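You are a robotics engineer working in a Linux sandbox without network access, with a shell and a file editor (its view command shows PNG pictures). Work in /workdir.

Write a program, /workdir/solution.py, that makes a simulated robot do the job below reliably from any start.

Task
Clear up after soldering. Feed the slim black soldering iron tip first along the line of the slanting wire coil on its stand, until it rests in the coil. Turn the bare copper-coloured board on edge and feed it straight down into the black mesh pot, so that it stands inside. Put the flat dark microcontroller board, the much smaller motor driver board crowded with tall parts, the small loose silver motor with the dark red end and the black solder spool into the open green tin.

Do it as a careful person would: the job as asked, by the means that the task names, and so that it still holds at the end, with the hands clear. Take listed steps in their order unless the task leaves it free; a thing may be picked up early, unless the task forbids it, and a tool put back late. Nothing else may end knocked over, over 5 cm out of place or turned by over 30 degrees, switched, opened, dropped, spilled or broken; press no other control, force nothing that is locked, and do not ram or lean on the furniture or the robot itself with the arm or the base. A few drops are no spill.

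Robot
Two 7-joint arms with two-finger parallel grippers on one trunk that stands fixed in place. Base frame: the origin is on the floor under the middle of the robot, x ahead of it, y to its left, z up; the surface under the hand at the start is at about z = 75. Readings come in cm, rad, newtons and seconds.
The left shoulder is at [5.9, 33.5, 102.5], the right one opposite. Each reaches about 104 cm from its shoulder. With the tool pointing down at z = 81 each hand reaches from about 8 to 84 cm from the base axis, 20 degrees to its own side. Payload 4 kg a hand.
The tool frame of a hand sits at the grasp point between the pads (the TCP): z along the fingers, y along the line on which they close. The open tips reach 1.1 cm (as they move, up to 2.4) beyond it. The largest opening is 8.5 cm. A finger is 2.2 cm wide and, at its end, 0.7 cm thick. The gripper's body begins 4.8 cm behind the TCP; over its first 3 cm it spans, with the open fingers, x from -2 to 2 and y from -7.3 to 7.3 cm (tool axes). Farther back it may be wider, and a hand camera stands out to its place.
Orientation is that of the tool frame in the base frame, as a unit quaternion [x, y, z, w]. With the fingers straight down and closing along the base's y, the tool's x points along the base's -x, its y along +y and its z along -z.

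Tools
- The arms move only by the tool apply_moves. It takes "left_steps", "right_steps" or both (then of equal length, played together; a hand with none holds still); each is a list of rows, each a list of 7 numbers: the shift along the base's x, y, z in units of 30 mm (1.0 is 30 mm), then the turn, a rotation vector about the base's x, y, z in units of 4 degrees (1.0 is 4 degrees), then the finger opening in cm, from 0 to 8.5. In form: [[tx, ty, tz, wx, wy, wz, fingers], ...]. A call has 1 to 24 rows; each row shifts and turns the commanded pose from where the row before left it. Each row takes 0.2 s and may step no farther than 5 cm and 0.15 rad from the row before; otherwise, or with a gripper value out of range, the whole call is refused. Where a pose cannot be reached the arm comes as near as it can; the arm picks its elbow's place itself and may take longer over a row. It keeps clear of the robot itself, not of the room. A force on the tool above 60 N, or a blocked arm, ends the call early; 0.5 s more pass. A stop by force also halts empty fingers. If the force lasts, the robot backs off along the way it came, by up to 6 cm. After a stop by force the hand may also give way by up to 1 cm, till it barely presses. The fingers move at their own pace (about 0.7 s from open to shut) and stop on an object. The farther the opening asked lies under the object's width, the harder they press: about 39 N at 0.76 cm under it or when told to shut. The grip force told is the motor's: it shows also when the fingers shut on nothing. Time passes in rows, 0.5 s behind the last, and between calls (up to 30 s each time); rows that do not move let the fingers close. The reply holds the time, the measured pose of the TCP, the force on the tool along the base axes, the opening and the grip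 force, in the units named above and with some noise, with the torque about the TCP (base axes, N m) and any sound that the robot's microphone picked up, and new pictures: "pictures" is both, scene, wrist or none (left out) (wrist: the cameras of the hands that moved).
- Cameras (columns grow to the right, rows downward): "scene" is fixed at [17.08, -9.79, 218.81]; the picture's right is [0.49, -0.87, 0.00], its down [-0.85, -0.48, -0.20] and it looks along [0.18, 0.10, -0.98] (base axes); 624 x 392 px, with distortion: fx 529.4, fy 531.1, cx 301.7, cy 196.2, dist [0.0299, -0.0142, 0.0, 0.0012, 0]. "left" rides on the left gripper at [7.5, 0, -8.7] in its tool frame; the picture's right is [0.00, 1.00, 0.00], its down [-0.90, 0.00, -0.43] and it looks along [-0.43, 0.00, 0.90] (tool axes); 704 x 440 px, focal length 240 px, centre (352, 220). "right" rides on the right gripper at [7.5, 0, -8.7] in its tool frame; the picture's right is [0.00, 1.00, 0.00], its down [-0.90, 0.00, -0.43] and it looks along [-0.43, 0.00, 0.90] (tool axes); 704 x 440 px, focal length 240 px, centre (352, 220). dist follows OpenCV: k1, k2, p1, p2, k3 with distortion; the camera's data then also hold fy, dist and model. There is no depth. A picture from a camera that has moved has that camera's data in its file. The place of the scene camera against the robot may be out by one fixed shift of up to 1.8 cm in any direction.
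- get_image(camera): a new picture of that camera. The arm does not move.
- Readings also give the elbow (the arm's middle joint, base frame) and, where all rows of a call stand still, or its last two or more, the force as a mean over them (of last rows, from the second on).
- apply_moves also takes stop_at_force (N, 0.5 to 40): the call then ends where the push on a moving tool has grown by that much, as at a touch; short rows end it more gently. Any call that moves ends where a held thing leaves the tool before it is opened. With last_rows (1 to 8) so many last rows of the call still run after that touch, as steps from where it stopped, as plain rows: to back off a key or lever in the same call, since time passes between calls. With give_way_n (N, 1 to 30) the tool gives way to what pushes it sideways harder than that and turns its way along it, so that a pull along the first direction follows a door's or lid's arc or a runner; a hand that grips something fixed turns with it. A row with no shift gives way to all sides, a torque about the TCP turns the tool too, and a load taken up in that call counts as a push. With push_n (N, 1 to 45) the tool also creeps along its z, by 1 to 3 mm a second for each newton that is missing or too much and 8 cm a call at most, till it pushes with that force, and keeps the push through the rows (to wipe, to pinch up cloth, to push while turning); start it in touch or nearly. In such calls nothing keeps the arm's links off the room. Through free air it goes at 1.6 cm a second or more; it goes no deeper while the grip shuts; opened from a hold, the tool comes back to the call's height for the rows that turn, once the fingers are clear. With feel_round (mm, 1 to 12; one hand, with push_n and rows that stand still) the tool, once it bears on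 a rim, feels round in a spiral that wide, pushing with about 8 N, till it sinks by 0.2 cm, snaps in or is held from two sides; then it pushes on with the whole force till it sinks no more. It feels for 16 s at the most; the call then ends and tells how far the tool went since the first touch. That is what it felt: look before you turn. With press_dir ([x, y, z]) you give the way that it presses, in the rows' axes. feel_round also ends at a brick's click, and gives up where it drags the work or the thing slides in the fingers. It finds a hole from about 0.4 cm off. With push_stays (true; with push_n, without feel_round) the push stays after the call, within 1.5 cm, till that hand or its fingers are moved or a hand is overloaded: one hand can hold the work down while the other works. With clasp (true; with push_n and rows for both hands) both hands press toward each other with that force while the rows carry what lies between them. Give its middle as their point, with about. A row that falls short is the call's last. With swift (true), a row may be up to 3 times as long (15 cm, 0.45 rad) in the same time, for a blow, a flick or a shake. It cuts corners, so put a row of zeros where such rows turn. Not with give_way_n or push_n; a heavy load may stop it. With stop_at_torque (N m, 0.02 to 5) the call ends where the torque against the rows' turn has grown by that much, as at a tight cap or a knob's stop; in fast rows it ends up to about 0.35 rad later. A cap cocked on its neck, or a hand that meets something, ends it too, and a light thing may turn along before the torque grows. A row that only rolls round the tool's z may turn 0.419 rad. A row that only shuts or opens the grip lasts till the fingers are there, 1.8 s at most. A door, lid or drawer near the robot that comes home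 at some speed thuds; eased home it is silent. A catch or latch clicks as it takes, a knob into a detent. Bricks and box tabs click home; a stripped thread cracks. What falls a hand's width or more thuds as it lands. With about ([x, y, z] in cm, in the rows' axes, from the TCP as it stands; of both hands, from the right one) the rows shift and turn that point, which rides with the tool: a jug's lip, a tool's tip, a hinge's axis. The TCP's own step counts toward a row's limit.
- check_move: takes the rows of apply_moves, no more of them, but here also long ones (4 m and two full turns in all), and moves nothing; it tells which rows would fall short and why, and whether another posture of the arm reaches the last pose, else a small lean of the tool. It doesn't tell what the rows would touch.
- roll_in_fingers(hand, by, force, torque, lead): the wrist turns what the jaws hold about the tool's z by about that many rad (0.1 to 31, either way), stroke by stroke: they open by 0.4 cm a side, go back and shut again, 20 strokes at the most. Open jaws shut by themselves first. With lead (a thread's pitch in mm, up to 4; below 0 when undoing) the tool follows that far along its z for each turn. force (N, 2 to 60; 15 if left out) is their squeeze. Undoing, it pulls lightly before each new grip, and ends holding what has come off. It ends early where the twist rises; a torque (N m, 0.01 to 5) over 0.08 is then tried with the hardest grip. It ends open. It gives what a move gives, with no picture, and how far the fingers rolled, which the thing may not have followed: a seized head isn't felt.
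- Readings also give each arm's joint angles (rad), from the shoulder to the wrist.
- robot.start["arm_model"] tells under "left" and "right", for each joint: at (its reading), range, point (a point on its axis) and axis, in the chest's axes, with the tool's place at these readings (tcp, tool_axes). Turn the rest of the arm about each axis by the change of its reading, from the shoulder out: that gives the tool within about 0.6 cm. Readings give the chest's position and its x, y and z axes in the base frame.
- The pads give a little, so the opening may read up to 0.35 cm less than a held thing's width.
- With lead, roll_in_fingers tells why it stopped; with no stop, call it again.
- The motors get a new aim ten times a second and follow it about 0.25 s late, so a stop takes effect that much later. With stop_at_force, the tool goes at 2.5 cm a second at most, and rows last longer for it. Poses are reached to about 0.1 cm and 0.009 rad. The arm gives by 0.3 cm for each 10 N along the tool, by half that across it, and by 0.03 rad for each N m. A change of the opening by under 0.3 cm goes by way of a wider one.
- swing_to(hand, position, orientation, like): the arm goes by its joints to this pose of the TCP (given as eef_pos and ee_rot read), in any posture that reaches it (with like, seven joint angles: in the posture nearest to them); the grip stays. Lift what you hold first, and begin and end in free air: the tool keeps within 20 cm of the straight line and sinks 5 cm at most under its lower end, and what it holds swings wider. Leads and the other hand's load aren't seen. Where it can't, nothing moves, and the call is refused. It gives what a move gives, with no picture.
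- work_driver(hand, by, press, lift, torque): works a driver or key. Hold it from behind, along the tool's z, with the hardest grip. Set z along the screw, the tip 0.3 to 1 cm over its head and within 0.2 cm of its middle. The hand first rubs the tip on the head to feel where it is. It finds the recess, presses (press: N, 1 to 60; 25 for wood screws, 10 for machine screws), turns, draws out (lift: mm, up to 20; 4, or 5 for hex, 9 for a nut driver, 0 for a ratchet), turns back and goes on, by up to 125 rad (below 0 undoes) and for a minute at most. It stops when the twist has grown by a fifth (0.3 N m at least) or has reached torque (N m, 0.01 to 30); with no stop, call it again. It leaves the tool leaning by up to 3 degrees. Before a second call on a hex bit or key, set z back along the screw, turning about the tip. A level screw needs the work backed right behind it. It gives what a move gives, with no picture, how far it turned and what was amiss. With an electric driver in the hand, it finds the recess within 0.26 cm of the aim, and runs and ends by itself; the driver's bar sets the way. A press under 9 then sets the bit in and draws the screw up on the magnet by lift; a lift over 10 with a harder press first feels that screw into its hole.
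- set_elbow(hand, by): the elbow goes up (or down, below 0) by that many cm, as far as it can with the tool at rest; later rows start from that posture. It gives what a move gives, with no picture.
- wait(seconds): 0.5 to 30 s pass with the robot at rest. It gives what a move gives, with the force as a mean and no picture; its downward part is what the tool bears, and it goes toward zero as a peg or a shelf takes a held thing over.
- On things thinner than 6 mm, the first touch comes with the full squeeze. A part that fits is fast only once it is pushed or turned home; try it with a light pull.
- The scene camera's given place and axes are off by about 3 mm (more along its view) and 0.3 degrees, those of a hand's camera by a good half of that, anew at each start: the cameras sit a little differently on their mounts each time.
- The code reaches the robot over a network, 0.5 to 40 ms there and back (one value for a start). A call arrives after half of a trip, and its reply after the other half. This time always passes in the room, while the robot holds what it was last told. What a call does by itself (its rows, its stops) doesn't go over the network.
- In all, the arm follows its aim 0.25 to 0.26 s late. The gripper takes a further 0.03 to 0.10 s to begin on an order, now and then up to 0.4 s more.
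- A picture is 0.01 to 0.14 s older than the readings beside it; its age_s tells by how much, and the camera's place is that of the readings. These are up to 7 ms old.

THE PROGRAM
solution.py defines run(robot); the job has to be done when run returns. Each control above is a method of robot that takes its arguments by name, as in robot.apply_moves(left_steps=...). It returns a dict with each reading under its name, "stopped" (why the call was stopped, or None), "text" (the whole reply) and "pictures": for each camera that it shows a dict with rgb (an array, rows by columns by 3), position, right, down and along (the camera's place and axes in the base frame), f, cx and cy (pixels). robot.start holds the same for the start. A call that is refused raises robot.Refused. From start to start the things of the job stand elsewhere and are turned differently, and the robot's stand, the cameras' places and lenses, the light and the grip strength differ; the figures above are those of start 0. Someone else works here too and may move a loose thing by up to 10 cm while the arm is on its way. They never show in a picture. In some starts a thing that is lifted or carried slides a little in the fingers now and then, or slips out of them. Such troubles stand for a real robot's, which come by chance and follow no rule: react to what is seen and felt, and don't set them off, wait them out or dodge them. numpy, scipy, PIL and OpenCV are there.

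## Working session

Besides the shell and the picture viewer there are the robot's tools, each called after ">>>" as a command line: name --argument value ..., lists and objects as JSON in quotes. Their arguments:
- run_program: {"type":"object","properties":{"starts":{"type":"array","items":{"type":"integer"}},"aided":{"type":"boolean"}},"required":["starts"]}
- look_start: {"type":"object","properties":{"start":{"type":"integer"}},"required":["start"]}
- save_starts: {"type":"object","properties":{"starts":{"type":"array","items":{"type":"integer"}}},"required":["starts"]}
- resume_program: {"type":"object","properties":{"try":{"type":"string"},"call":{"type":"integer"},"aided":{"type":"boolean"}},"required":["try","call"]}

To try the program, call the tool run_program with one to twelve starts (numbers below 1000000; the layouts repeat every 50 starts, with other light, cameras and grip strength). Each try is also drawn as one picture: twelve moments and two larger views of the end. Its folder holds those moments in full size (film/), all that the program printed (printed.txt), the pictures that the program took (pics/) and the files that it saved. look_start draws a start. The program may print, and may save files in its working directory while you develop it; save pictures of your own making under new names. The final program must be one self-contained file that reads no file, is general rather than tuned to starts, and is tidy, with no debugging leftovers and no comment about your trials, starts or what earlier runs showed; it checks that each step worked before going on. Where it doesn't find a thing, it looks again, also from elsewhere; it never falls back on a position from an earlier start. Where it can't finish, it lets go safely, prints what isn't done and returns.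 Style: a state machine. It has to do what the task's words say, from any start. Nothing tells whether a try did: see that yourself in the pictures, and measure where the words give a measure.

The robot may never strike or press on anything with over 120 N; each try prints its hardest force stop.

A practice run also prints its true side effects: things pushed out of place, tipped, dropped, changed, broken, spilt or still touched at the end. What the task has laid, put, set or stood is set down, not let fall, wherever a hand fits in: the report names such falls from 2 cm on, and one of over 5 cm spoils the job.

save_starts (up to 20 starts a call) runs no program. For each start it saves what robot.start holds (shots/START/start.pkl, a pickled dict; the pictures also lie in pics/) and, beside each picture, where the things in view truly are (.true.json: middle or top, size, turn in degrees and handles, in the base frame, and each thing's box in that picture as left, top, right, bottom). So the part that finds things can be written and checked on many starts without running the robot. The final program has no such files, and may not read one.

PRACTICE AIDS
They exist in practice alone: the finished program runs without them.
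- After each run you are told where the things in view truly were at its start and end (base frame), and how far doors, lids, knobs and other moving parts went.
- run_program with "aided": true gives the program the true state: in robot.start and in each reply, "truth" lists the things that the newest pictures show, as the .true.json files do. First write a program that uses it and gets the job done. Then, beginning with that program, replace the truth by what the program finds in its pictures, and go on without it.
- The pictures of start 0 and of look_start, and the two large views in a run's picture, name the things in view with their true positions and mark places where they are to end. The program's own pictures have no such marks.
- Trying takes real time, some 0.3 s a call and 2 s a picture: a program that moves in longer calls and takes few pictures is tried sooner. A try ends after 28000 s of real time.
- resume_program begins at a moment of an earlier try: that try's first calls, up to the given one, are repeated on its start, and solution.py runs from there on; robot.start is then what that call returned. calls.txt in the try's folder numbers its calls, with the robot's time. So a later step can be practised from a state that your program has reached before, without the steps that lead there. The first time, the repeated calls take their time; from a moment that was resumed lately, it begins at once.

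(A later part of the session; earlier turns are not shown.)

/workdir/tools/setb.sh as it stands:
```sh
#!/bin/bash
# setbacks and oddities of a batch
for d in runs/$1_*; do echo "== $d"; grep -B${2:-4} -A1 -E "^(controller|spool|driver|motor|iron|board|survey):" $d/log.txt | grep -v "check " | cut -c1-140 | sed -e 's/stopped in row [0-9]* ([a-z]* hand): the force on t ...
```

```bash
cd /workdir; cat src/f_job.py
```

```text
# ---------------------------------------------------------------- the job

STEPS = ('iron', 'board', *PARTS)
GOALS = {'iron': 'stand', 'board': 'pot', **dict.fromkeys(PARTS, 'tin')}
TRIES = 9                                       # setbacks after which a step is given up
OVERLAP = 1.2                                   # how far the pads reach over the board's faces
SURVEY_ROWS = ((45, 116, 12, (49, 38, 27, 16, 5)),          # camera x, z, pitch and the stops in y
               (56, 116, 14, (0.5, 10.5, 21.5, 32.5, 43.5, 53)),
               (64, 119, 22, (49, 38, 27, 16, 5)))


class Job:
    """The state machine: each state is a method that does its part and returns the next state."""

    def __init__(self, robot):
        readings = dict(robot.start)
        self.robot = robot
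        self.hands = self.left, self.right = Hand(robot, 'left', readings), Hand(robot, 'right', readings)
        self.world = World()
        self.done = set()
        self.setbacks = dict.fromkeys(('survey', *STEPS), 0)
        self.step = 'survey'                    # the step that is under way
        self.subject = None                     # the thing that is being moved for it
        self.hand = self.left                   # the hand that moves it
        self.roll = 0.0                         # of the left hand about the coil's line
        self.lost = None                        # where a thing was when it left the fingers
        self.set_aside = set()
        self.blind_spots = []                   # poses from which a thing didn't show although it was there
        self.reviews = 0

    def run(self, state=None):
        state = state or self.survey
        while state:
            try:
                state = state()
            except (Trouble, self.robot.Refused) as trouble:
                print(f'{self.step}: {trouble}')
                self.setbacks[self.step] += 1
                if isinstance(trouble, Dropped):
                    self.lost = trouble.match
                state = self.recover if self.setbacks[self.step] < TRIES + 4 else self.finish

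    # ------------------------------------------------------------ moving and looking

    def other(self, hand):
        return self.right if hand is self.left else self.left

    def reach(self, hand, goal):
        """Goes to a goal if there is a clear way to it; tells whether there was."""
        route = self.world.route(hand, goal, self.other(hand))
        if route:
            hand.move(*route)
        return bool(route)

    def travel(self, hand, goal):
        self.first_reached(hand, [goal])

    def first_reached(self, hand, options, goal_of=lambda option: option):
        """Goes to the goal of the first option to which there is a clear way, and returns that option."""
        if hand.winding > (1.35 if hand.load else 1):
            self.unwind(hand)
        barred = []
        for option in options:
            goal = goal_of(option)
            if not any(goal.resembles(other, 4.5) for other in barred):
                if self.reach(hand, goal):
                    return option
                barred.append(goal)
                if len(barred) == 6:
                    break
        if hand.winding > 1:
            self.unwind(hand)
        raise NoWay(f'no clear way for the {hand.side} hand')

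    def unwind(self, hand):
        """Brings the arm back into its usual posture, high above everything."""
        here = hand.pose
        high = perch(here.p[1])
        goals = high, Pose(high.p, pointing_down(hand.azimuth(here))), here.shifted((high.p[2] - here.p[2]) * UP)
        if any(self.reach(hand, goal) for goal in goals):
            hand.swing(high)

    def park(self, hand):
        if hand.pose.gap(hand.home)[0] > 2:
            self.travel(hand, hand.home)

    def begin(self, hand):
        """Gives the bench to one hand."""
        self.park(self.other(hand))
        self.hand = hand

    def nearer_hand(self, point):
        return self.left if point[1] > -12 else self.right

    def look_at(self, hand, point, distance, azimuth):
        self.first_reached(hand, self.world.look_poses(hand, point, distance, azimuth))
        return hand.look()

    def inspect(self, hand, match, azimuths=()):
        """Close pictures of the place where a thing should be."""
        rise, distance = {'tin': (2, 25), 'pot': (9.8, 18), 'iron': (0, 22)}.get(match.model.name, (1, 20))
        point = np.array([*match.pose.p[:2], BENCH + rise])
        return [self.look_at(hand, point, distance, azimuth) for azimuth in [*azimuths] or [hand.azimuth(hand.pose)]]

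    def scan(self, hand, stops):
        """Pictures from high above, where nothing is in the way."""
        views = []
        for x, y, z, pitch in stops:
            R = pointing_down(0, pitch)
            pose = Pose(np.array([x, y, z], float) - R @ CAMERA.p, R)
            if views:
                hand.move(pose)
            else:
                self.travel(hand, pose)
            views.append(hand.look())
        return views

    def scan_bench(self):
        views = {}
        for hand in self.hands:
            self.begin(hand)
            views[hand] = self.scan(hand, [(x, y * hand.sign, z, pitch) for x, z, pitch, ys in SURVEY_ROWS for y in ys])
        return views

    def verify(self, name, candidates, hand=None):
        """Goes through the likely places of a thing, and looks closely at each until it is found."""
        for candidate in candidates:
            looker = hand or self.nearer_hand(candidate.pose.p)
            self.begin(looker)
            with contextlib.suppress(NoWay):
                match = self.world.spot(name, self.inspect(looker, candidate, (-35, 35)), candidate.pose.p, 3)
                if match and match.sure:
                    self.world.things[name] = match
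                    return True
        return False

    def seek(self, name, around, hand):
        """Looks for a thing that isn't where it was: round that place, then over the whole bench."""
        x, y = np.clip(around[0], 48, 62), np.clip(around[1] * hand.sign, -4, 42) * hand.sign
        self.begin(hand)
        views = self.scan(hand, [(x - 4, y - 8, 116, 12), (x - 4, y + 8, 116, 12), (x + 2, y, 117, 20)])
        area = (*np.maximum(around[:2] - 25, WORK_AREA[:2]), *np.minimum(around[:2] + 25, WORK_AREA[2:]))
        if not self.verify(name, self.world.candidates(name, Evidence(views, area, 6), 4), hand if hand.load else None):
            self.seek_everywhere(name)

    def seek_everywhere(self, name):
        if any(hand.load for hand in self.hands):
            raise Trouble(f'the {name} is not where it was')
        evidence = Evidence(sum(self.scan_bench().values(), []), WORK_AREA, 6)
        if not self.verify(name, self.world.candidates(name, evidence, 4)):
            self.setbacks[self.step] += 2
            raise Trouble(f'the {name} is not to be found')

    def sighted(self, name, views):
        """Finds a thing again in new pictures; tells how far it is from where it was thought to be, or None."""
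        known = self.world.things[name]
        for radius in (2.5, 14):
            match = self.world.spot(name, views, known.pose.p, radius)
            if match and match.odds >= (0.85 if match.model is known.model and match.pose.gap(known.pose)[0] < 0.5 else 1):
                return self.world.update(match)
        return None

    def follow(self, hand, name, views):
        """Like sighted, but looks from elsewhere if the thing doesn't show in these pictures."""
        moved = self.sighted(name, views) if views else None
        if moved is None:
            self.withdraw(hand, 4)
            moved = self.sighted(name, self.inspect(hand, self.world.things[name], hand.azimuth(hand.pose) * 0.6 + np.array([-30, 30])))
        if moved is None:
            self.seek(name, self.world.things[name].pose.p, hand)
            self.begin(hand)
        return np.inf if moved is None else moved

    def stays(self, hand, name):
        """Whether a thing is still where it was. If it doesn't seem so from here, it is looked at from elsewhere."""
        things = self.world.things
        here, view, known = hand.pose, hand.look(), things[name]
        moved = self.sighted(name, [view]) if unit(view.pose.p - known.pose.p)[2] > 0.67 else None
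        if moved is not None and moved < 0.8:
            return True
        if things[name].pose.gap(known.pose)[0] < 2.0:
            things[name] = known
            if any(here.resembles(pose, 7) for pose in self.blind_spots):
                return True
        self.follow(hand, name, [])
        if things[name].offset(known) < 0.8:
            self.blind_spots.append(here)
        return False

    def locate(self, hand, name, azimuths=()):
        """Looks closely at a thing until it is found where it was expected."""
        for _ in range(4):
            if self.follow(hand, name, self.inspect(hand, self.world.things[name], azimuths)) < 1.5:
                return
        raise Trouble(f'the {name} is not to be pinned down')

    def in_place(self, name, view):
        """Whether a thing still shows where it was, if only in part."""
        match = self.world.things[name]
        again = refined(match, [view], 12, stiffness=0.4)
        turned = np.radians(wrap(again.pose.yaw - match.pose.yaw)) * match.model.radius
        return again.sure and np.hypot(again.pose.gap(match.pose)[0], turned) < 0.55

    def coil_shift(self, view):
        """How far the coil stands from where it is thought to be, or None if it doesn't show there."""
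        coil, board = coil_pose(self.world.things['stand'].pose, 1.69, -2.42, 0), self.world.things.get('board')
        if board and view.pose.local(board.pose.p)[2] > 6:                  # its copper would pass for the coil's brass
            view.hide(view.past_fingers, board.pose.apply(corners(bounds(board.model))), 4)
        sight = Sight(view, coil.p)
        shift, score = sight.shift(COIL_MARKS, sight.facing(coil))
        return shift if score > 0.3 and abs(shift @ coil.R[:, 1]) < 0.7 and np.linalg.norm(shift) < 1.15 else None

    def iron_rests(self):
        """Looks whether the iron's handle stands out of the coil."""
        self.begin(self.left)
        for azimuth in (10, -40, 60):
            views = self.inspect(self.left, self.world.things['stand'], [azimuth])
            match = self.world.spot('stand', views, self.world.things['stand'].pose.p, 12)
            if match and match.sure:
                self.world.update(match)
            seated = self.world.seated_iron()
            sight = Sight(views[0], seated.pose.p)
            if sight.shift(HANDLE_MARKS, sight.facing(seated.pose))[1] > 0.45:
                self.world.things['iron'] = seated
                return True
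        return False

    def board_lean(self):
        """Looks into the pot; tells how far the board leans in it, or None if it isn't there."""
        self.begin(self.right)
        views = self.inspect(self.right, self.world.things['pot'], (-50, 10, 60))
        self.follow(self.right, 'pot', views)
        pot = self.world.things['pot'].pose
        sights = [Sight(view, pot.p + 4 * UP) for view in views]

        def score(v):
            return np.mean([sight.score(SHADED_BOARD_MARKS, leaning_board(pot, 20 * v[0], v[1])) for sight in sights])

        best, top = climb(score, np.array(max(itertools.product(np.arange(0, 18, 0.75), np.arange(-2.7, 2.7, 0.6)), key=score)), 0.2)
        return float(np.degrees(np.arccos(leaning_board(pot, 20 * best[0], best[1]).R[2, 1]))) if top > 0.2 else None

    def lie_in_tin(self, hand, names):
        """Looks into the tin; tells which of these things show in it."""
        self.begin(hand)
        views = self.inspect(hand, self.world.things['tin'])
        before = self.world.things['tin'].pose
        if self.follow(hand, 'tin', views) > 1.5:
            moved = self.world.things['tin'].pose @ before.inverse()
            self.world.things |= {name: replace(self.world.things[name], pose=moved @ self.world.things[name].pose) for name in names}
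            views = self.inspect(hand, self.world.things['tin'])
        shown = set()
        for name in names:
            place = self.world.things[name].pose.p
            match = self.world.spot(name, views, place, 3.5)
            if match and match.sure and self.world.in_tin(match.pose.p):
                self.world.update(match)
                shown.add(name)
            elif self.world.covered(place, views):
                shown.add(name)
        return shown

    def fell_into_tin(self, name):
        """Looks for a lost part all over the tin."""
        self.lie_in_tin(self.left, [])
        tin = self.world.things['tin']
        match = self.world.spot(name, self.inspect(self.left, tin, (-35, 35)), tin.pose.p, 9)
        return bool(match) and match.odds > 0.8 and self.verify(name, [match])

    # ------------------------------------------------------------ picking up and setting down

    def approach(self, hand, name, options):
        """Brings the hand just before a thing, for the best of the grasps that `options` yields; returns that grasp."""
        def hover(grasp):
            hand.aim = grasp.opening
            return (self.world.things[name].pose @ grasp.tool).back(HOVER)

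        self.begin(hand)
        for _ in range(5):
            grasp = self.first_reached(hand, options(), hover)
            if not self.stays(hand, name):
                continue
            tool = self.world.things[name].pose @ grasp.tool
            if not hand.can_follow([tool]):
                self.world.failed += [(hand, tool)] * 4
                continue
            hand.move(tool.back(4.5))
            if self.stays(hand, name):
                return grasp
        raise Trouble(f'the {name} does not stay put')

    def pick(self, hand, name, options):
        """Takes a thing and lifts it."""
        grasp = self.approach(hand, name, options)
        match = self.world.things[name]
        tool = match.pose @ grasp.tool
        self.world.failed.append((hand, tool))
        hand.settle(tool.back(4.5))
        blocked = hand.creep(tool.back(0.7), step=0.5, guard=3.0)
        if not blocked:
            hand.settle(tool.back(0.7))
            hand.creep(tool.back(-2 * grasp.press), step=0.1, guard=2.0)
        if blocked or hand.pose.p[2] > tool.p[2] + 0.45:
            raise Trouble(f'the fingers met something beside the {name}')
        if grasp.press:
            hand.glide(hand.pose.shifted(-grasp.press * UP))
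        hand.fingers(grasp.width - grasp.slack - 0.8)
        if abs(hand.width - grasp.width + 0.05) > grasp.slack:
            hand.fingers(grasp.opening)
            raise Trouble(f'the fingers missed the {name}')
        self.world.failed.pop()
        tool = hand.pose
        held = tool @ grasp.tool.inverse()
        offset = match.pose.p - held.p
        held = standing(*(held.p + offset - tool.R[:, 1] * (offset @ tool.R[:, 1]))[:2], held.yaw, match.pose.p[2])
< truncated lines 317-411 >
...           if match and name not in self.set_aside | self.done and match.pose.gap(self.world.things['stand'].pose)[0] < 16:
                later = self.world.obstacles(without=STEPS, extra=[self.world.seated_iron()])
                costs = [next(self.world.picks(self.hands, match, obstacles, makeshift=True), (np.inf,))[0]
                         for obstacles in (self.world.obstacles(without=[name]), later)]
                if costs[1] > max(costs[0] + 1.5, 3.0):
                    return name
        return None

    def calibrate(self, hand, point):
        self.begin(hand)
        views = [self.look_at(hand, point, distance, azimuth - 20 * hand.sign)
                 for distance, azimuth in ((27, -70), (20, -20), (27, 30), (20, 90))]
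        mount, matched = calibrate(views, point)
        if matched > 30:
            hand.mount = mount

    # ------------------------------------------------------------ states

    def survey(self):
        """Finds the things and the clutter round them, and how the cameras sit."""
        for hand in self.hands:
            hand.aim = 0.3
            hand.untwist(110)
            hand.swing(perch(hand.home.p[1]))
        views = self.scan_bench()
        for hand in self.hands:
            hand.bench_colour = bench_colour(views[hand])
            for view in views[hand]:
                view.correct(hand.mount, hand.bench_colour)
        everything = sum(views.values(), [])
        self.world = World()
        self.world.survey(everything)
        for hand, name in ((self.right, 'board'), (self.left, 'stand')):
            if name in self.world.things:
                self.calibrate(hand, self.world.things[name].pose.p)
                for view in views[hand]:
                    view.correct(hand.mount, hand.bench_colour)
        evidence = Evidence(everything, WORK_AREA, 6)
        for name in THINGS:
            match = self.world.things.get(name)
            if match:
                match = self.world.things[name] = refined(match, everything, 6, thorough=True)
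                if match.sure or self.verify(name, [match]):
                    continue
            if not self.verify(name, self.world.candidates(name, evidence, 4)):
                self.world.things.pop(name, None)
        self.world.keep_background(everything)
        return self.choose

    def choose(self):
        """Takes up the first step that is still open, or what has to be moved for it."""
        things, self.blind_spots = self.world.things, []
        waiting = [s for s in STEPS if s not in self.done and self.setbacks[s] < TRIES]
        if not waiting:
            return self.review
        self.step = self.subject = waiting[0]
        for name in (self.step, GOALS[self.step]):
            if name not in things:
                self.seek_everywhere(name)
        if self.step == 'iron':
            self.subject = self.shut_in_by_iron()
            if self.subject:
                return self.move_aside
        match = things[self.step]
        way = next(self.ways(self.step, self.hands), None)
        there = self.step in PARTS and self.world.in_tin(match.pose.p)
        if way and (way[0] < 6 + self.setbacks[self.step] or there or self.step in self.set_aside or self.handy(match)):
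            self.subject, self.hand = self.step, way[1][0]
            return {'iron': self.take_iron, 'board': self.take_board}.get(self.step, self.take_part)
        if there:
            print(f'The {self.step} fell into the tin, and stays as it lies.')
            self.done.add(self.step)
            return self.choose
        for name in (self.step, *self.in_the_way(match)):
            if name not in self.set_aside and any(self.aside_ways(name, self.hands)):
                self.subject = name
                return self.move_aside
        self.set_aside.clear()
        self.world.failed.clear()
        self.begin(self.nearer_hand(match.pose.p))
        self.locate(self.hand, self.step, (-50, 10, 70))
        raise Trouble('no grasp has room')

    def move_aside(self):
        """Puts a thing on a bare place of the bench, to clear the way or to pass it across."""
        name = self.subject
        self.set_aside.add(name)
        hand = next(self.aside_ways(name, self.hands), (None,))[0]
        if hand:
            self.pick(hand, name, lambda: (grasp for _, grasp in self.aside_ways(name, [hand])))
            place = self.go_above(hand, self.handy_places(hand, hand.load, (hand.pose @ hand.load.pose).p))
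            if not self.set_down(hand, place):
                self.world.free_spots = self.world.free_spots[np.hypot(*(self.world.free_spots - place.p[:2]).T) > 4]
                raise Trouble(f'the {name} met something on its way down')
            self.locate(hand, name)
        return self.choose

    def take_iron(self):
        self.begin(self.left)
        self.locate(self.left, 'stand', (-60, 0, 60))
        self.take(self.left, 'iron')
        return self.aim_iron

    def aim_iron(self):
        """Brings the tip before the coil's mouth, and makes sure that both are where they are thought to be."""
        hand, confirmed = self.left, False
        for _ in range(4):
            stand = self.world.things['stand']
            rolls = by_cost((self.world.feed_cost(hand, hand.load, roll), roll) for roll in (0, 15, -15, 30, -30))

            def tool(roll, back=1.5):
                iron = coil_pose(stand.pose, *BEFORE_COIL, roll=roll)
                return iron.shifted(-back * iron.R[:, 0]) @ hand.load.pose.inverse()

            self.roll = self.first_reached(hand, (roll for _, roll in rolls), tool)
            hand.creep(tool(self.roll, 0), step=0.4, guard=3.0)
            shift = self.coil_shift(hand.look())
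            if shift is not None:
                across = stand.pose.R[:, 1]
                self.world.things['stand'] = replace(stand, pose=stand.pose.shifted(across * (shift @ across)))
            if shift is not None or confirmed:
                return self.feed_iron
            hand.glide(tool(self.roll))
            self.locate(hand, 'stand', (45, 110))
            confirmed = stand.pose.resembles(self.world.things['stand'].pose, 0.7)
        raise Trouble('the stand does not stay put')

    def feed_iron(self):
        """Feeds the iron into the coil, which its handle fills closely.

        Held a little flatter than the coil, the tip draws the light stand into line and the lower side of the
        shoulder enters first. Then the iron is straightened and goes down to its seat.
        """
        hand, stand = self.left, self.world.things['stand']

        def go(*keys, side=0.0, step=0.3, guard=4.0):
            tools = [coil_pose(stand.pose, *key, side, self.roll) @ hand.load.pose.inverse() for key in keys]
            return hand.creep(*tools, step=step, guard=guard)

        def where():
            """How far the shoulder is ahead of, beside and above the coil's mouth."""
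            return (stand.pose.local((hand.pose @ hand.load.pose).apply(SHOULDER)) - COIL_MOUTH) * (-1, 1, 1)

        def draw_out(*keys):
            ahead, side, rise = where()
            go((ahead - 0.75 * max(0.4 - rise, 0), max(rise, 0.4), 2.2), side=side)
            go(*keys)

        entered = not go(BEFORE_COIL, (-1.4, 2.0, 2), (-0.85, 1.2, 9))
        for side in (0, 0.15, -0.15, 0) if entered else ():
            go((0.55, 0.1, 9), (1.15, -0.8, 9), side=side, step=0.12, guard=3.0)
            ahead, _, rise = where()
            stopped = go((ahead - 0.07, rise + 0.1, 9), (ahead - 0.07, rise + 0.1, 2.2), (ahead + 0.75 * (rise + 3.2), -3.2, 2.2),
                         side=side, step=0.15, guard=3.0)
            ahead, side, rise = where()
            if rise < -1.7 and stopped:
                drift = stand.pose.R @ (SEATED[0] - ahead + 0.75 * (SEATED[1] - rise), side, 0)
                self.world.things['stand'] = replace(stand, pose=stand.pose.shifted(drift))
                return self.leave_iron
            if rise < -1.7:
                break
            draw_out((-2.25, 1.2, 9), (-0.85, 1.2, 9))
        ahead = where()[0] + 0.75 * where()[2]
        draw_out((ahead - 0.9, 1.2, 2.2), (ahead - 3.4, 4.5, 2.2))
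        raise Trouble('the iron does not go into the coil')

    def leave_iron(self):
        hand = self.left
        hand.let_go(1.2)
        self.world.things['iron'] = self.world.seated_iron()
        hand.glide(hand.pose.back(7))
        if not self.iron_rests():
            raise Dropped(self.world.things.pop('iron'))
        self.done.add('iron')
        return self.choose

    def take_board(self):
        self.take(self.left, 'board')
        return self.hand_over

    def hand_over(self):
        """Passes the board to the right hand, which takes it by its faces and so can stand it on edge."""
        left, right, model = self.left, self.right, self.left.load.model
        right.aim = 2.0
        self.first_reached(left, self.world.meetings(left, right, OVERLAP))
        board = left.pose @ left.load.pose
        taker = taking_pose(board, np.sign(board.R[2, 1]), OVERLAP)
        self.world.failed.append((right, taker))
        self.travel(right, taker.back(7))
        right.move(taker.back(3))
        right.settle(taker.back(3))
        if right.creep(taker, step=0.5, guard=3.0):
            raise Trouble('the right hand met the board')
        right.settle(taker)
        right.fingers(0)
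        if right.width < SHUT:
            right.fingers(2.0)
            raise Trouble('the right hand missed the board')
        self.world.failed.pop()
        right.load = Load(model, right.pose.inverse() @ board, right.width)
        left.let_go(1.5)
        left.glide(left.pose.back(6), step=1.5)
        return self.feed_board

    def feed_board(self):
        """Feeds the board down into the pot, and leaves it close to the wall, where it stands too steeply to slide."""
        hand = self.right
        self.begin(hand)
        for _ in range(4):
            way = self.first_reached(hand, self.world.pot_ways(hand), lambda w: pot_poses(self.world.things['pot'].pose, hand.load, *w)[0])
            if self.stays(hand, 'pot'):
                break
        else:
            raise Trouble('the pot does not stay put')
        over, inside, footed, tipped = pot_poses(self.world.things['pot'].pose, hand.load, *way)
        hand.settle(over.back(-0.5))
        if not hand.creep(inside, step=0.5, guard=2.0):
            hand.settle(inside)
            hand.creep(footed, footed.shifted(-2.0 * UP), step=0.15, guard=2.0)
        if hand.pose.p[2] > footed.p[2] + 0.6:
            hand.glide(Pose(over.p, hand.pose.R), step=0.8)
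            raise Trouble('the board met something on its way into the pot')
        hand.let_go(0.64)
        hand.glide(tipped, step=0.25)
        hand.glide(tipped.back(1.2), step=0.3)
        hand.glide(tipped.back(2.5), tipped.back(2.5).shifted(5 * UP))
        return self.check_board

    def check_board(self):
        lean = self.board_lean()
        if lean is None:
            raise Dropped(Match(model_of('board'), self.world.things['pot'].pose, 0.0))
        if lean < 35:
            self.done.add('board')
        else:
            print('The board has slid down in the pot, out of the reach of the fingers.')
            self.setbacks['board'] = TRIES
        return self.choose

    def take_part(self):
        self.take(self.hand, self.subject)
        return self.place_part

    def place_part(self):
        hand, confirmed = self.hand, False
        for caution in (0.4, 1.0, 2.5):
            tin = self.world.things['tin'].pose
            places = self.world.tin_places(hand, hand.load, caution)
            _, place = self.first_reached(hand, places, lambda found: self.above(hand, found[1], HIGH))
            if (confirmed or self.in_place('tin', hand.look())) and self.set_down(hand, place):
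                return self.check_part
            self.locate(hand, 'tin')
            confirmed = tin.resembles(self.world.things['tin'].pose, 1.0)
        raise Trouble(f'the {self.subject} finds no way down into the tin')

    def check_part(self):
        if not self.lie_in_tin(self.hand, [self.subject]):
            raise Dropped(self.world.things.pop(self.subject))
        self.done.add(self.subject)
        return self.choose

    def recover(self):
        """Draws the hands back and puts down what they hold, so that a step can begin anew."""
        for hand in sorted(self.hands, key=lambda hand: bool(hand.load)):
            if lowest_point(hand.pose, hand.width, hand.load) < LOW - 0.5 or not hand.load and hand.pose.p[2] < BENCH + 20:
                self.withdraw(hand, 6)
        if self.right.load and self.right.load.model.name == 'board' and self.right.load.width < 0.3:
            return self.feed_board
        for hand in self.hands:
            if hand.load:
                with contextlib.suppress(NoWay):
                    self.go_above(hand, self.world.bench_places(hand, hand.load, hand.pose.p))
                self.lower_and_leave(hand)
        return self.find_lost if self.lost else self.survey if self.step == 'survey' else self.choose

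    def find_lost(self):
        """Looks for what has left the fingers, first in its goal if it may have fallen into that."""
        name, place = self.lost.model.name, self.lost.pose.p
        goal = self.world.things.get(GOALS[name])
        near = goal and np.linalg.norm((goal.pose.p - place)[:2]) < (20 if name in PARTS else 8)
        self.lost = None
        self.set_aside.discard(name)
        self.world.fallen.add(name)
        if near and name == 'iron' and self.iron_rests():
            self.done.add(name)
        elif near and name == 'board' and self.board_lean() is not None:
            return self.check_board
        elif not (near and name in PARTS and self.fell_into_tin(name)):
            self.seek(name, place, self.hand)
        return self.choose

    def review(self):
        """Looks once more at all that has been done, and takes up again what doesn't hold."""
        self.reviews += 1
        parts = [name for name in PARTS if name in self.done]
        undone = set(parts) - self.lie_in_tin(self.left, parts) if parts else set()
        if 'iron' in self.done and not self.iron_rests():
            undone.add('iron')
        for name in undone:
            self.done.remove(name)
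            del self.world.things[name]
        return self.choose if undone and self.reviews < 3 else self.finish

    def finish(self):
        for hand in self.hands:
            try:
                if hand.load:
                    self.lower_and_leave(hand)
                self.park(hand)
            except (Trouble, self.robot.Refused) as trouble:
                print(trouble)
        left_over = [step for step in STEPS if step not in self.done]
        print('Not done: ' + ', '.join(left_over) if left_over else 'All done.')


def run(robot):
    Job(robot).run()
```

```bash
cd /workdir; grep -n "def pot_poses" -A48 src/e_world.py | cut -c1-170; grep -n "def pot_ways" -A32 src/e_world.py | cut -c1-170; for f in runs/0{3,4}*_start*/log.txt; do if grep -q "board: the board left" $f; then awk -v f=$f '/HELD board/{h=$0} /held thing left/{s=$0} /board: the board left/{d=1;next} d&&/lean/{print f, h, s, $0; d=0} d&&/take_board|take_part|move_aside/{d=0}' $f | sed 's/stopped in row.*tool;//' | cut -c1-230; fi; done
```

```text
44:def pot_poses(pot, load, azimuth, side):
45-    """The hand's way with the board: over the pot, down in it, the foot set off the middle, and the top tipped to the wall."""
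46-    upright = pointing_down(azimuth)
47-    toward = side * upright[:, 1]
48-    foot = np.array([np.clip(load.pose.p[0], -0.4, 0.4), 0, load.pose.apply(corners(bounds(load.model)))[:, 2].max()])
49-
50-    def hand(point, offset, z, lean):
51-        R = turn(np.cross(toward, UP), lean) @ upright
52-        return Pose(np.array([*pot.p[:2], z]) + offset * toward - R @ point, R)
53-
54-    return (hand(foot, 0.2, POT_RIM + 1.5, 0), hand(foot, 0.2, POT_FLOOR + 2.5, 0), hand(foot, 1.0, POT_FLOOR + 0.8, 4.5),
55-            hand([0, 0, tip_reach(0.8)], 1.75, POT_FLOOR + 6.15, 13.5))
56-
57-
58-def way_stations(hand, start, goal):
59-    """Poses by which a way between two others may go."""
60-    top = max(start.p[2], goal.p[2])
61-    places = [start.p, goal.p, *((*end.p[:2], top + rise) for end in (start, goal) for rise in (0, 1, 3, 6, 10, 15)),
62-              *itertools.product((42, 52), hand.sign * np.array([8, 20, 34]), (top, top + 5, top + 11))]
63-    if hand.load:
64-        across = heading(bearing(goal.p - start.p) + 90)
65-        shares = np.linspace(0, 1, min(int(start.gap(goal)[0] / 4), 7) + 2)
66-        for share, side in itertools.product(shares, (-8, -4, 0, 4, 8)):
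67-            x, y, _ = start.p + share * (goal.p - start.p) + side * across
68-            places += [(x, y, z) for z in (start.p[2], top + 1, top + 5)]
69-    return [start.back(6), goal.back(6), *(Pose(place, R) for place in np.unique(places, axis=0) for R in (start.R, goal.R))]
70-
71-
72-def load_of(match, grasp):
73-    return Load(match.model, grasp.tool.inverse(), grasp.width)
74-
75-
76-class World:
77-    """Where the things are thought to be, and what the hands can do among them."""
78-
79-    def __init__(self):
80-        self.things = {}                        # name -> Match
81-        self.clutter = np.zeros((0, 3))         # points on everything else that rises from the bench
82-        self.background = []                    # the first pictures of the bench, with the things of the job left out
83-        self.free_spots = np.zeros((0, 2))      # bare places on the bench
84-        self.front = WORK_AREA[0]               # x of the bench's front edge, as near as the things on it tell
85-        self.fallen = set()                     # names of the things that may have tumbled
86-        self.failed = []                        # (hand, tool pose) of grasps that came to nothing
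87-
88-    def obstacles(self, without=(), extra=()):
89-        return Obstacles([m for name, m in self.things.items() if name not in without] + list(extra), self.clutter)
90-
91-    def failures(self, hand, tool, within):
92-        return sum(other is hand and tool.resembles(pose, within) for other, pose in self.failed)
378:    def pot_ways(self, hand):
379-        """The ways to stand the board in the pot, as (azimuth, side), the best first."""
380-        obstacles, options = self.obstacles(without=['pot']), []
381-        for way in itertools.product(range(-120, 151, 15), (1, -1)):
382-            poses = pot_poses(self.things['pot'].pose, hand.load, *way)
383-            room = min(obstacles.room(pose, 0.8) for pose in poses)
384-            options.append((abs(way[0]) / 90 + sum(map(hand.strain, poses)) / 2 + float(crowding(room - 0.5)), way))
385-        return (way for _, way in by_cost(options))
386-
387-
388-def hand_over_poses(centre, swing, load, overlap):
389-    """Both hands' poses with the board between them, its free end raised toward the right."""
390-    board = load.pose
391-    end = -np.sign(board.R[:, 1] @ -UP)         # the end that points away from the giving hand's wrist
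392-    toward = turn(UP, swing) @ np.array([0, -np.cos(np.radians(40)), np.sin(np.radians(40))])
393-    across = unit(np.cross(end * toward, UP))
394-    R = np.column_stack([across, end * toward, np.cross(across, end * toward)])
395-    giver = Pose(centre, R) @ board.inverse()
396-    return giver, taking_pose(giver @ board, end, overlap)
397-
398-
399-def taking_pose(board, end, overlap):
400-    """The pose that takes one end of the board by its faces."""
401-    z = -end * board.R[:, 1]
402-    x = board.R[:, 0] * np.sign(board.R[0, 0])
403-    return Pose(board.apply([0, 0, 0.08]) - z * (3.3 - overlap + tip_reach(0.16)), np.column_stack([x, np.cross(z, x), z]))
404-
runs/035_start63/log.txt    [170] HELD board off [-0.08 -0.38  3.46] -52.5 w 0.0 z 81.0    [170] 262.6 right  p[59.62, -36.73, 85.42] F[0.3, -0.5, -0.9] w0.0    [180] lean 56.59076349911799
runs/038_start81/log.txt    [170] HELD board off [-5.19 -0.18 18.05] -79.6 w 0.02 z 92.8    SOUND , [-0.0001, 0.0, 1.0]] heard: thud stopped in row 17 (right hand): the held thing left the    [179] lean None
runs/038_start83/log.txt    [193] HELD board off [ 0.2   1.46 10.92] -14.9 w 0.0 z 89.5    [194] 282.7 right  p[61.68, -52.84, 93.95] F[-0.4, 0.2, -0.5] w0.0    [203] lean 17.84525548809267
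runs/042_start124/log.txt    [210] HELD board off [-0.04 -1.8  10.59] 0 w 0.01 z 89.2    [210] 301.7 right  p[46.2, -18.7, 93.69] F[0.4, -0.2, 0.1] w0.01    [220] lean 19.152644347503685
runs/045_start237/log.txt    [200] HELD board off [ 0.04  0.03 12.22] -52.4 w 0.0 z 89.7    [200] 291.3 right  p[64.19, -23.18, 94.21] F[0.1, 0.3, -0.4] w0.0    [210] lean 56.59076349911799
runs/049_start251/log.txt    [173] HELD board off [-0.1  -0.14  9.12] 0 w 0.02 z 86.6    SOUND 0.0001, -0.0001, 1.0]] heard: thud stopped in row 7 (right hand): the held thing left the     [184] lean 55.23986025020595
```

```bash
cd /workdir; tools/setb.sh 049 4 | cut -c1-190 | head -80; sed -n 315,412p src/f_job.py
```

```text
== runs/049_start211
   [115] spot r2.5 v1 iron#4 0.57 seen 0.96 [48.92 -8.76 75.  ] 0 err [-2.38 -0.06] -1.9
   TRUTH cordless soldering iron [51.3, -8.7, 75.6] -> [57.4, -8.5, 75.6] -81.0 90
   [123] fingers left -0.10 w0.0 g24.4 F[0.2, -0.5, -1.0] p[48.06 -8.81 77.48] z[ 0.  0. -1.] az0
   [124] fingers left 2.80 w2.81 g0.1 F[-0.7, -1.1, 0.1] p[48.06 -8.81 77.48] z[ 0.  0. -1.] az0
iron: the fingers missed the iron
[124] recover iron/iron t=143.7 cpu=27
--
[218] hand_over board/board t=275.9 cpu=36
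   [220] HELD board off [-2.24  0.25  4.31] -15.3 w 0.0 z 79.7
   [220] 280.4 left stopped in row 18 (left hand): the held thing left the tool; p[58.14, -6.2, 82.03] F[1.1, 2.1, -0.8] w0.0
   [221] HELD board off [-2.29  0.05  4.39] -15.4 w 0.0 z 79.8
board: the board left the fingers
[221] recover board/board t=281.6 cpu=36
 [283] lean 16.002833528023707;
== runs/049_start251
   [169] spot r2.5 v1 pot#2 0.62 seen 0.81 [ 56.62 -51.11  75.  ] 2 err [0.12 0.09] -0.1
   [173] HELD board off [-0.1  -0.14  9.12] 0 w 0.02 z 86.6
   [173] 229.0 right stopped in row 7 (right hand): the held thing left the tool; p[56.63, -51.32, 91.2] F[0.2, 0.0, -0.2] w0.02
   SOUND 0.0001, -0.0001, 1.0]] heard: thud stopped in row 7 (right hand): the held thing left the 
board: the board left the fingers
[174] recover board/board t=230.2 cpu=29
--
[235] place_part driver/driver t=305.3 cpu=33
   [239] in_place tin True
   [240] HELD driver off [-3.64 -0.9   3.42] -0.2 w 0.02 z 79.5
   [240] 315.6 left stopped in row 5 (left hand): the held thing left the tool;  p[68.97, 14.73, 82.24] F[-1.6, 0.1, -0.5] w0.02
driver: the driver left the fingers
[241] recover driver/driver t=316.7 cpu=33
 [184] lean 55.23986025020595; [193] lean 52.377187646523495;
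== runs/049_start253
   [115] spot r2.5 v1 iron#4 0.72 seen 0.96 [43.79 -3.79 75.  ] 0 err [-0.11 -0.09] 0.3
   TRUTH cordless soldering iron [43.9, -3.7, 75.6] -> [48.0, 2.6, 75.6] -100.0 90
   [121] fingers left -0.10 w0.0 g25.8 F[-0.1, -0.4, -0.4] p[42.52 -3.75 77.63] z[ 0.17  0.01 -0.98] az0
   [122] fingers left 2.80 w2.79 g0.1 F[0.0, 0.4, -0.2] p[42.52 -3.75 77.63] z[ 0.17  0.01 -0.98] az0
iron: the fingers missed the iron
[122] recover iron/iron t=141.8 cpu=26
 [257] lean 16.51555429033545;
== runs/049_start255
   TRUTH copper perfboard [43.5, -37.1, 75.1] -> [47.0, -44.3, 75.1] -176.0 0
   [164] 240.6 left STOP p[43.62, -37.46, 77.19] F[0.5, -0.6, 0.7] w5.74
   [166] fingers left 3.70 w3.76 g2.7 F[-1.3, 0.8, 6.7] p[ 43.63 -37.55  77.51] z[ 0.01 -0.35 -0.94] az-88
   [167] fingers left 5.70 w5.69 g0.1 F[0.3, 0.6, 0.1] p[ 43.63 -37.52  77.52] z[ 0.01 -0.35 -0.94] az-88
board: the fingers missed the board
[167] recover board/board t=244.6 cpu=28
[168] take_board board/board t=246.5 cpu=28
   [171] spot r2.5 v1 board#1 0.10 seen 0.97 [ 45.66 -38.94  75.  ] 30 err [-1.34  5.36] 25.6
   [171] spot r14 v1 board#1 0.98 seen 0.97 [ 47.1  -44.33  75.  ] 5 err [ 0.1  -0.03] 0.5
   [178] spot r2.5 v2 board#1 0.98 seen 0.98 [ 47.06 -44.35  75.  ] 4 err [ 0.06 -0.05] 0.4
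board: no clear way for the left hand
[178] recover board/board t=253.6 cpu=28
 [263] lean 16.522912126453786;
== runs/049_start259
 [230] lean 17.56830013482653;
== runs/049_start263
 [187] lean 15.648851004934931;
== runs/049_start266
 [193] lean 16.17657656051081;
== runs/049_start270
[235] place_part controller/controller t=308.1 cpu=31
   TRUTH motor driver board [60.0, -6.0, 76.4] -> [60.1, -6.3, 76.4] 55.0 0
   [237] HELD controller off [0.98 1.15 7.07] -0.2 w 0.0 z 82.2
   [237] 311.6 left stopped in row 12 (left hand): the held thing left the tool; p[61.57, 0.61, 84.4] F[-0.2, 0.2, -0.4] w0.0
controller: the controller left the fingers
[238] recover controller/controller t=312.8 cpu=31
 [218] lean 14.86308420033629;
== runs/049_start274
 [224] lean 18.336826643536092;
== runs/049_start281
   TRUTH microcontroller board [47.1, 4.6, 75.7] -> [47.1, 5.4, 75.7] 115.0 0
   [209] spot r2.5 v1 controller#5 0.71 seen 0.96 [47.14  4.98 75.  ] 116 err [ 0.04 -0.62] 1.1
   TRUTH microcontroller board [47.1, 5.6, 75.7] -> [46.9, 10.8, 75.7] 114.0 0
   [214] 311.6 left STOP p[46.83, 4.84, 77.67] F[0.8, -0.3, 1.2] w7.42
controller: the fingers met something beside the controller
[214] recover controller/controller t=311.6 cpu=31
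 [201] lean 15.835559606905903; [336] covered True;
        offset = match.pose.p - held.p
        held = standing(*(held.p + offset - tool.R[:, 1] * (offset @ tool.R[:, 1]))[:2], held.yaw, match.pose.p[2])
        hand.load, hand.aim = Load(match.model, tool.inverse() @ held, hand.width), 0.0
        del self.world.things[name]
        height = (HIGH if self.world.in_tin(match.pose.p) else LOW) - BENCH
        hand.glide(self.world.lift(self.world.obstacles(), tool, hand.load, height), step=1.0)

    def set_down(self, hand, place):
        """Lowers the load onto a place from above it, lets go and draws back; tells whether the way down was free."""
        load = hand.load
        tool = place @ load.pose.inverse()
        above = tool.shifted((hand.pose.p[2] - tool.p[2]) * UP)
        hand.settle(above)
        if not hand.creep(tool.shifted(1.0 * UP), step=0.5, guard=2.5):
            hand.creep(tool.shifted((BENCH - 0.6 - place.p[2]) * UP), step=0.15, guard=2.0)
        if hand.pose.p[2] > tool.p[2] + 1.5:
            hand.glide(above)
            return False
        hand.let_go(RELEASE)
        self.world.things[load.model.name] = Match(load.model, place, 1.0)
        self.withdraw(hand, HOVER)
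        return True

    def withdraw(self, hand, distance):
        """Takes the hand out from among the things, along the fingers or straight up."""
        obstacles, tool = self.world.obstacles(), hand.pose
        ways = [-tool.R[:, 2], UP]
        rooms = [sum(min(obstacles.room(tool.shifted(way * d), hand.width, hand.load), 1) for d in np.linspace(0.5, distance, 10))
                 - 5 * np.isinf(hand.strain(tool.shifted(way * distance))) for way in ways]
        hand.glide(tool.shifted(ways[int(rooms[1] > rooms[0] + 0.3)] * distance), step=1.5)

    @staticmethod
    def above(hand, place, height):
        return (place @ hand.load.pose.inverse()).shifted((height - place.p[2]) * UP)

    def go_above(self, hand, places):
        """Brings the load over the first of these places on the bench that can be reached, and returns that place."""
        self.begin(hand)
        return self.first_reached(hand, places, lambda place: self.above(hand, place, LOW))

    def lower_and_leave(self, hand):
        """Lowers the load just as it is held until it bears on something, and lets go of it."""
        hand.creep(hand.pose.shifted((BENCH - 0.5 - lowest_point(hand.pose, hand.width, hand.load)) * UP), step=0.3, guard=2.0)
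        self.lost = Match(hand.load.model, hand.pose @ hand.load.pose, 0.0)
        hand.let_go(1.2)
        self.withdraw(hand, HOVER)

    # ------------------------------------------------------------ ways to do each step

    def ways(self, name, hands):
        """The ways to take a thing on to its goal, as (cost, (hand, grasp)), the best first."""
        world, match, judged = self.world, self.world.things[name], {}

        def onward(way):
            hand, grasp = way
            load = load_of(match, grasp)
            if name == 'iron':
                return min(world.feed_cost(hand, load, roll) for roll in (0, 15, -15))
            if name == 'board':
                return 0.0
            kind = hand.side, round(grasp.width, 1), *np.round(grasp.tool.R[2], 2)
            if kind not in judged:
                judged[kind] = next(world.tin_places(hand, load), None)
            return max(judged[kind][0] - 2.0, 0.0) if judged[kind] else np.inf

        hands = [hand for hand in hands if name in PARTS or hand is self.left]
        return cheapest_first(itertools.islice(world.picks(hands, match, world.surroundings(match)), 60), onward)

    def take(self, hand, name):
        self.pick(hand, name, lambda: (grasp for _, (_, grasp) in self.ways(name, [hand])))

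    def handy(self, match):
        """Whether the left hand takes a thing from this place with ease."""
        return next(self.world.picks([self.left], match, self.world.surroundings(match)), (np.inf,))[0] < 1.5

    def handy_places(self, hand, load, near):
        places = itertools.islice(self.world.bench_places(hand, load, near), 100)
        return (place for place in places if self.handy(Match(load.model, place, 1.0)))

    def aside_ways(self, name, hands):
        """The ways to take a thing to a handy place, as (hand, grasp), the best first."""
        match = self.world.things[name]
        picks = itertools.islice(self.world.picks(hands, match, self.world.surroundings(match), makeshift=True), 5)
        return (way for _, way in picks if any(self.handy_places(way[0], load_of(match, way[1]), match.pose.p)))

    def in_the_way(self, match):
        """The neighbours without which a thing could be taken, the nearest first."""
        gaps = {name: other.pose.gap(match.pose)[0] for name, other in self.world.things.items() if name in STEPS and name not in self.done}
        near = [name for name in sorted(gaps, key=gaps.get) if gaps[name] < 13]
        helps = any(self.world.picks(self.hands, match, self.world.obstacles(without=near), makeshift=True))
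        return [name for name in near if helps and name != match.model.name]

    def shut_in_by_iron(self):
        """A thing that could hardly be taken once the iron's handle stands out over it."""
        for name in STEPS[1:]:
            match = self.world.things.get(name)
            if match and name not in self.set_aside | self.done and match.pose.gap(self.world.things['stand'].pose)[0] < 16:
                later = self.world.obstacles(without=STEPS, extra=[self.world.seated_iron()])
```

```bash
cd /workdir; cat tools/snap.py | head -60; cat src/z_dev.py | cut -c1-200; cat build.sh
```

```text
from tools.eye import *
import solution as S
from tools.plan import Fake,put,desc
def snap(run,call):
    sn=pickle.load(open(f'runs/{run}/snaps.pkl','rb')); k=max(c for c in sn if c<=call); j=S.Job(Fake()); S.restore(j,sn[k][1]); return j
def topview(j,extra=None):
    im=np.full((900,700,3),30,np.uint8); px=lambda p:(int(350-p[1]*5),int(900-(p[0]-20)*5*2)) 
    px=lambda p:(int(350-p[1]*5.4),int(500-(p[0]-20)*5.4))
    im=im[:500]
    c=j.world.clutter
    for p in c[np.argsort(c[:,2])]: cv2.circle(im,px(p),1,[int(v) for v in cv2.applyColorMap(np.uint8([[np.clip((p[2]-75)*10,0,255)]]),cv2.COLORMAP_JET)[0,0]],-1)
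    for m in j.world.things.values():
        for p in m.pose.apply(S.SURFACES[m.model]): cv2.circle(im,px(p),0,(255,255,255),-1)
    for p in j.world.free_spots: cv2.circle(im,px(p),0,(0,160,0),-1)
    return im
if __name__=='__main__':
    ims=[topview(snap(*[a.split(':')[0],int(a.split(':')[1])])) for a in sys.argv[1:]]
    cv2.imwrite('v/top.png',mont(ims,2))
def snapq(run,call):
    j=snap(run,call)
    for n,h,q,p,r in pickle.load(open(f'runs/{run}/qs.pkl','rb')):
        if n<=call: j.left.readings.update({h+'_joint angles':q,h+'_eef_pos':p,h+'_ee_rot':r})
    for h in j.hands: h.readings[h.side+'_grip_width']=h.load.width if h.load else h.aim
    return j


# ---- development tracing
import pickle, time, traceback, functools
TR={'tin':'battery tin','board':'copper perfboard','pot':'pen pot','stand':'iron stand','iron':'cordless soldering iron','controller':'microcontroller board','driver':'motor driver board','motor':'sma
RESUME=None; LIMIT=750
def pm(m): return m and (MODELS.index(m.model),m.pose.p,m.pose.R)
def snapshot(j):
    return dict(things={k:pm(m) for k,m in j.world.things.items()},clutter=j.world.clutter,spots=j.world.free_spots,front=j.world.front,done=set(j.done),fallen=set(j.world.fallen),roll=j.roll,lost=pm(
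      hands={h.side:dict(mount=(h.mount.p,h.mount.R),colour=h.bench_colour,aim=h.aim,load=h.load and (*pm(h.load),h.load.width)) for h in j.hands})
def restore(j,s):
    j.world.things={k:Match(MODELS[v[0]],Pose(v[1],v[2]),1.0) for k,v in s['things'].items()}; j.world.clutter=s['clutter'].astype(float); j.world.free_spots=s['spots']; j.world.front=s.get('front',s[
    j.world.fallen=s.get('fallen',set()); j.roll=s.get('roll',0); l=s.get('lost'); j.lost=l and Match(MODELS[l[0]],Pose(l[1],l[2]),0); j.done=s['done']; j.step=s['step']; j.subject=s['subject']; j.han
    for h in j.hands:
        d=s['hands'][h.side]; h.mount=Pose(*d['mount']); h.bench_colour=d['colour']; h.aim=d['aim']; l=d['load']; h.load=l and Load(MODELS[l[0]],Pose(l[1],l[2]),l[3])
class Spy:
    def __init__(s,robot):
        s.r=robot; s.start=robot.start; s.Refused=robot.Refused; s.log=[]; s.snaps={}; s.held={}; s.q={}; s.qs=[]; s.n=RESUME[0] if RESUME else 0; s.files=0; s.truth={}; s.last=robot.start; s.state=''
    def note(s,rep):
        for x in rep.get('truth') or []:
            k=x['name']+('_top' if 'top' in x else ''); o=s.truth.get(k)
            if o and k in TR.values() and 'centre' in x and np.linalg.norm(np.subtract(o['centre'],x['centre']))>0.25 and x['centre'][2]<82 and not any(h.load and TR[h.load.model.name]==k for h in s.j
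            s.truth[k]=x
        if 'clock' in rep: s.last=rep
        if s.n>LIMIT+(RESUME[0] if RESUME else 0): raise RuntimeError('call limit')
        for h in ('left','right'):
            q=rep.get(h+'_joint angles')
            if q is not None: s.qs.append((s.n,h,q,rep[h+'_eef_pos'],rep[h+'_ee_rot']))
            if q is not None and (q[5]<-0.3)!=s.q.get(h+'w',False): s.q[h+'w']=q[5]<-0.3; print(f'   [{s.n}] WRIST',h,np.round(q,1))
            if q is not None and abs(q[0])>1.7 and abs(abs(q[0])-s.q.get(h,0))>0.35: s.q[h]=abs(q[0]); print(f'   [{s.n}] Q',h,np.round(q,1),rep[h+'_eef_pos'])
        for h in s.job.hands if s.job and 'left_eef_pos' in rep else ():
            t=h.load and [x for x in rep.get('truth') or [] if x['name']==TR[h.load.model.name] and 'centre' in x]
            if not h.load: s.held.pop(h.side,None)
            if t:
                tool=Pose(np.array(rep[h.side+'_eef_pos']),Rotation.from_quat(rep[h.side+'_ee_rot']).as_matrix()); P=tool@h.load.pose; t=t[0]
                d=(t['centre']-P.apply([0,0,h.load.model.size[2]/2]))@tool.R
                a=t.get('tilt',0)-np.degrees(np.arccos(min(1,abs(P.R[2,0 if h.load.model.name=='iron' else 2])))); a=a if t.get('tilt',0)<=90 else 0
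                o=s.held.get(h.side)
                if o is None or np.linalg.norm(o[0]-d)>0.22 or abs(o[1]-a)>3: print(f'   [{s.n}] HELD {h.load.model.name} off',d.round(2),round(a,1),'w',rep[h.side+'_grip_width'],'z',round(P.p[2],1));
        return rep
    def apply_moves(s,**k):
        s.n+=1; rep=s.note(s.r.apply_moves(**k)); h='left' if 'left_steps' in k else 'right'
        if rep['stopped']: print(f"   [{s.n}] {rep['clock']} {h} {rep['stopped'][:60]} p{rep[h+'_eef_pos']} F{rep[h+'_contact_force']} w{rep[h+'_grip_width']}")
        for w in ('thud','click','crack','sound','heard'):
            if w in rep['text']: i=rep['text'].index(w); print('   SOUND',rep['text'][max(0,i-30):i+60].replace('\n',' ')); break
        return rep
    def swing_to(s,**k):
        s.n+=1; rep=s.note(s.r.swing_to(**k)); print(f'   [{s.n}] SWING',rep['text'][:100],rep[k['hand']+'_joint angles']); return rep
    def check_move(s,**k):
        s.n+=1; rep=s.r.check_move(**k)
        if 'short' in rep['text']: print(f'   [{s.n}] check',rep['text'][:170])
        return rep
    def get_image(s,camera):
        s.n+=1; rep=s.note(s.r.get_image(camera=camera)); pic=dict(rep['pictures'][camera]); pic['png']=cv2.imencode('.png',pic.pop('rgb'))[1]
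        h=s.job.left if camera=='left' else s.job.right
        s.log.append(dict(tag=s.state,n=s.n,cam=camera,pic=pic,truth=dict(s.truth),width=h.width,tool=(h.pose.p,h.pose.R),mount=(h.mount.p,h.mount.R),colour=h.bench_colour,subject=s.job.subject,
            load=h.load and (MODELS.index(h.load.model),h.load.pose.p,h.load.pose.R,h.load.width),things={k:(MODELS.index(m.model),m.pose.p,m.pose.R) for k,m in s.job.world.things.items()}))
        if len(s.log)>=25: s.flush()
        return rep
    def flush(s):
        pickle.dump(s.log,open(f'log{s.files:02d}.pkl','wb')); s.files+=1; s.log=[]
def trace(spy):
    def state(n):
        f=getattr(Job,n)
        def g(self):
            spy.snaps[spy.n]=(n,snapshot(self)); spy.state=n; print(f'[{spy.n}] {n} {self.step}/{self.subject} t={spy.last["clock"]} cpu={time.process_time()-spy.t0:.0f}'); return f(self)
        setattr(Job,n,g)
    for n in 'survey move_aside take_iron aim_iron feed_iron leave_iron take_board hand_over feed_board check_board take_part place_part check_part recover find_lost review finish'.split(): state(n)
    def show(m):
        if m is None: return 'None'
        t=spy.truth.get(TR[m.model.name]); e=''
        if t and spy.start.get('truth'): e=f" err {(m.pose.p[:2]-t['centre'][:2]).round(2)} {wrap(m.pose.yaw-t['yaw']-90*(m.model.name=='iron'),m.model.period or 1):.1f}"
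        return f'{m.model.name}#{MODELS.index(m.model)} {m.score:.2f} seen {m.seen:.2f} {m.pose.p.round(2)} {m.pose.yaw:.0f}{e}'
    def after(cls,n,say):
        f=getattr(cls,n)
        def g(*a,**k):
            r=f(*a,**k); say(r,*a); return r
        setattr(cls,n,g)
    after(World,'spot',lambda r,w,name,views,around,radius: print(f'   [{spy.n}] spot r{radius} v{len(views)}',show(r)))
    def mapped(r,w,*a):
        for m in w.things.values(): print('   survey',show(m))
        pickle.dump((w.clutter,w.free_spots),open('clutter.pkl','wb')); print('   clutter',len(w.clutter),'spots',len(w.free_spots))
    after(World,'map_clutter',mapped)
    after(Job,'calibrate',lambda r,j,h,p: print('   mount',h.side,h.mount.p.round(2),np.degrees(Rotation.from_matrix(h.mount.R).as_rotvec()).round(2)))
    after(Sight,'shift',lambda r,s,m,p: print(f'   [{spy.n}] shift',{3:'coil',4:'handle'}[len(m)],r[0][:2].round(2),round(r[1],2)))
    after(Job,'board_lean',lambda r,j: print(f'   [{spy.n}] lean',r))
    after(World,'covered',lambda r,*a: print(f'   [{spy.n}] covered',r))
    after(Job,'in_place',lambda r,j,n,v: print(f'   [{spy.n}] in_place',n,r))
    after(Hand,'fingers',lambda r,h,o: print(f"   [{spy.n}] fingers {h.side} {o:.2f} w{h.width} g{spy.last[h.side+'_grip_force']} F{spy.last[h.side+'_contact_force']} p{h.pose.p} z{h.pose.R[:,2].round
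import builtins
def run(robot):
    global print
    print=functools.partial(builtins.print,file=open('log.txt','w'),flush=True)
    spy=Spy(robot); trace(spy); job=spy.job=Job(spy)
    try:
        if RESUME:
            restore(job,pickle.loads(RESUME[2])); job.run(getattr(job,RESUME[1]))
        else: job.run()
    except Exception: builtins.print(traceback.format_exc()[-600:]); print(traceback.format_exc())
    spy.flush(); pickle.dump(spy.snaps,open("snaps.pkl","wb")); pickle.dump(spy.qs,open("qs.pkl","wb"))
    for k in TR.values():
        t=spy.truth.get(k)
        if t and k in (TR['iron'],TR['board']): print('END',k,t['centre'],t['yaw'],t.get('tilt'))
    builtins.print('setbacks',{k:v for k,v in job.setbacks.items() if v},'done',len(job.done),'cpu',round(time.process_time()))
#!/bin/bash
cd /workdir/src
cat a_head.py b_models.py b2_shapes.py c_vision.py d_arm.py e_world.py f_job.py > ../prog.py
if [ "$1" = final ]; then cp ../prog.py ../solution.py; else cat ../prog.py z_dev.py > ../solution.py; fi
cd .. && python3 -c "import solution"
```

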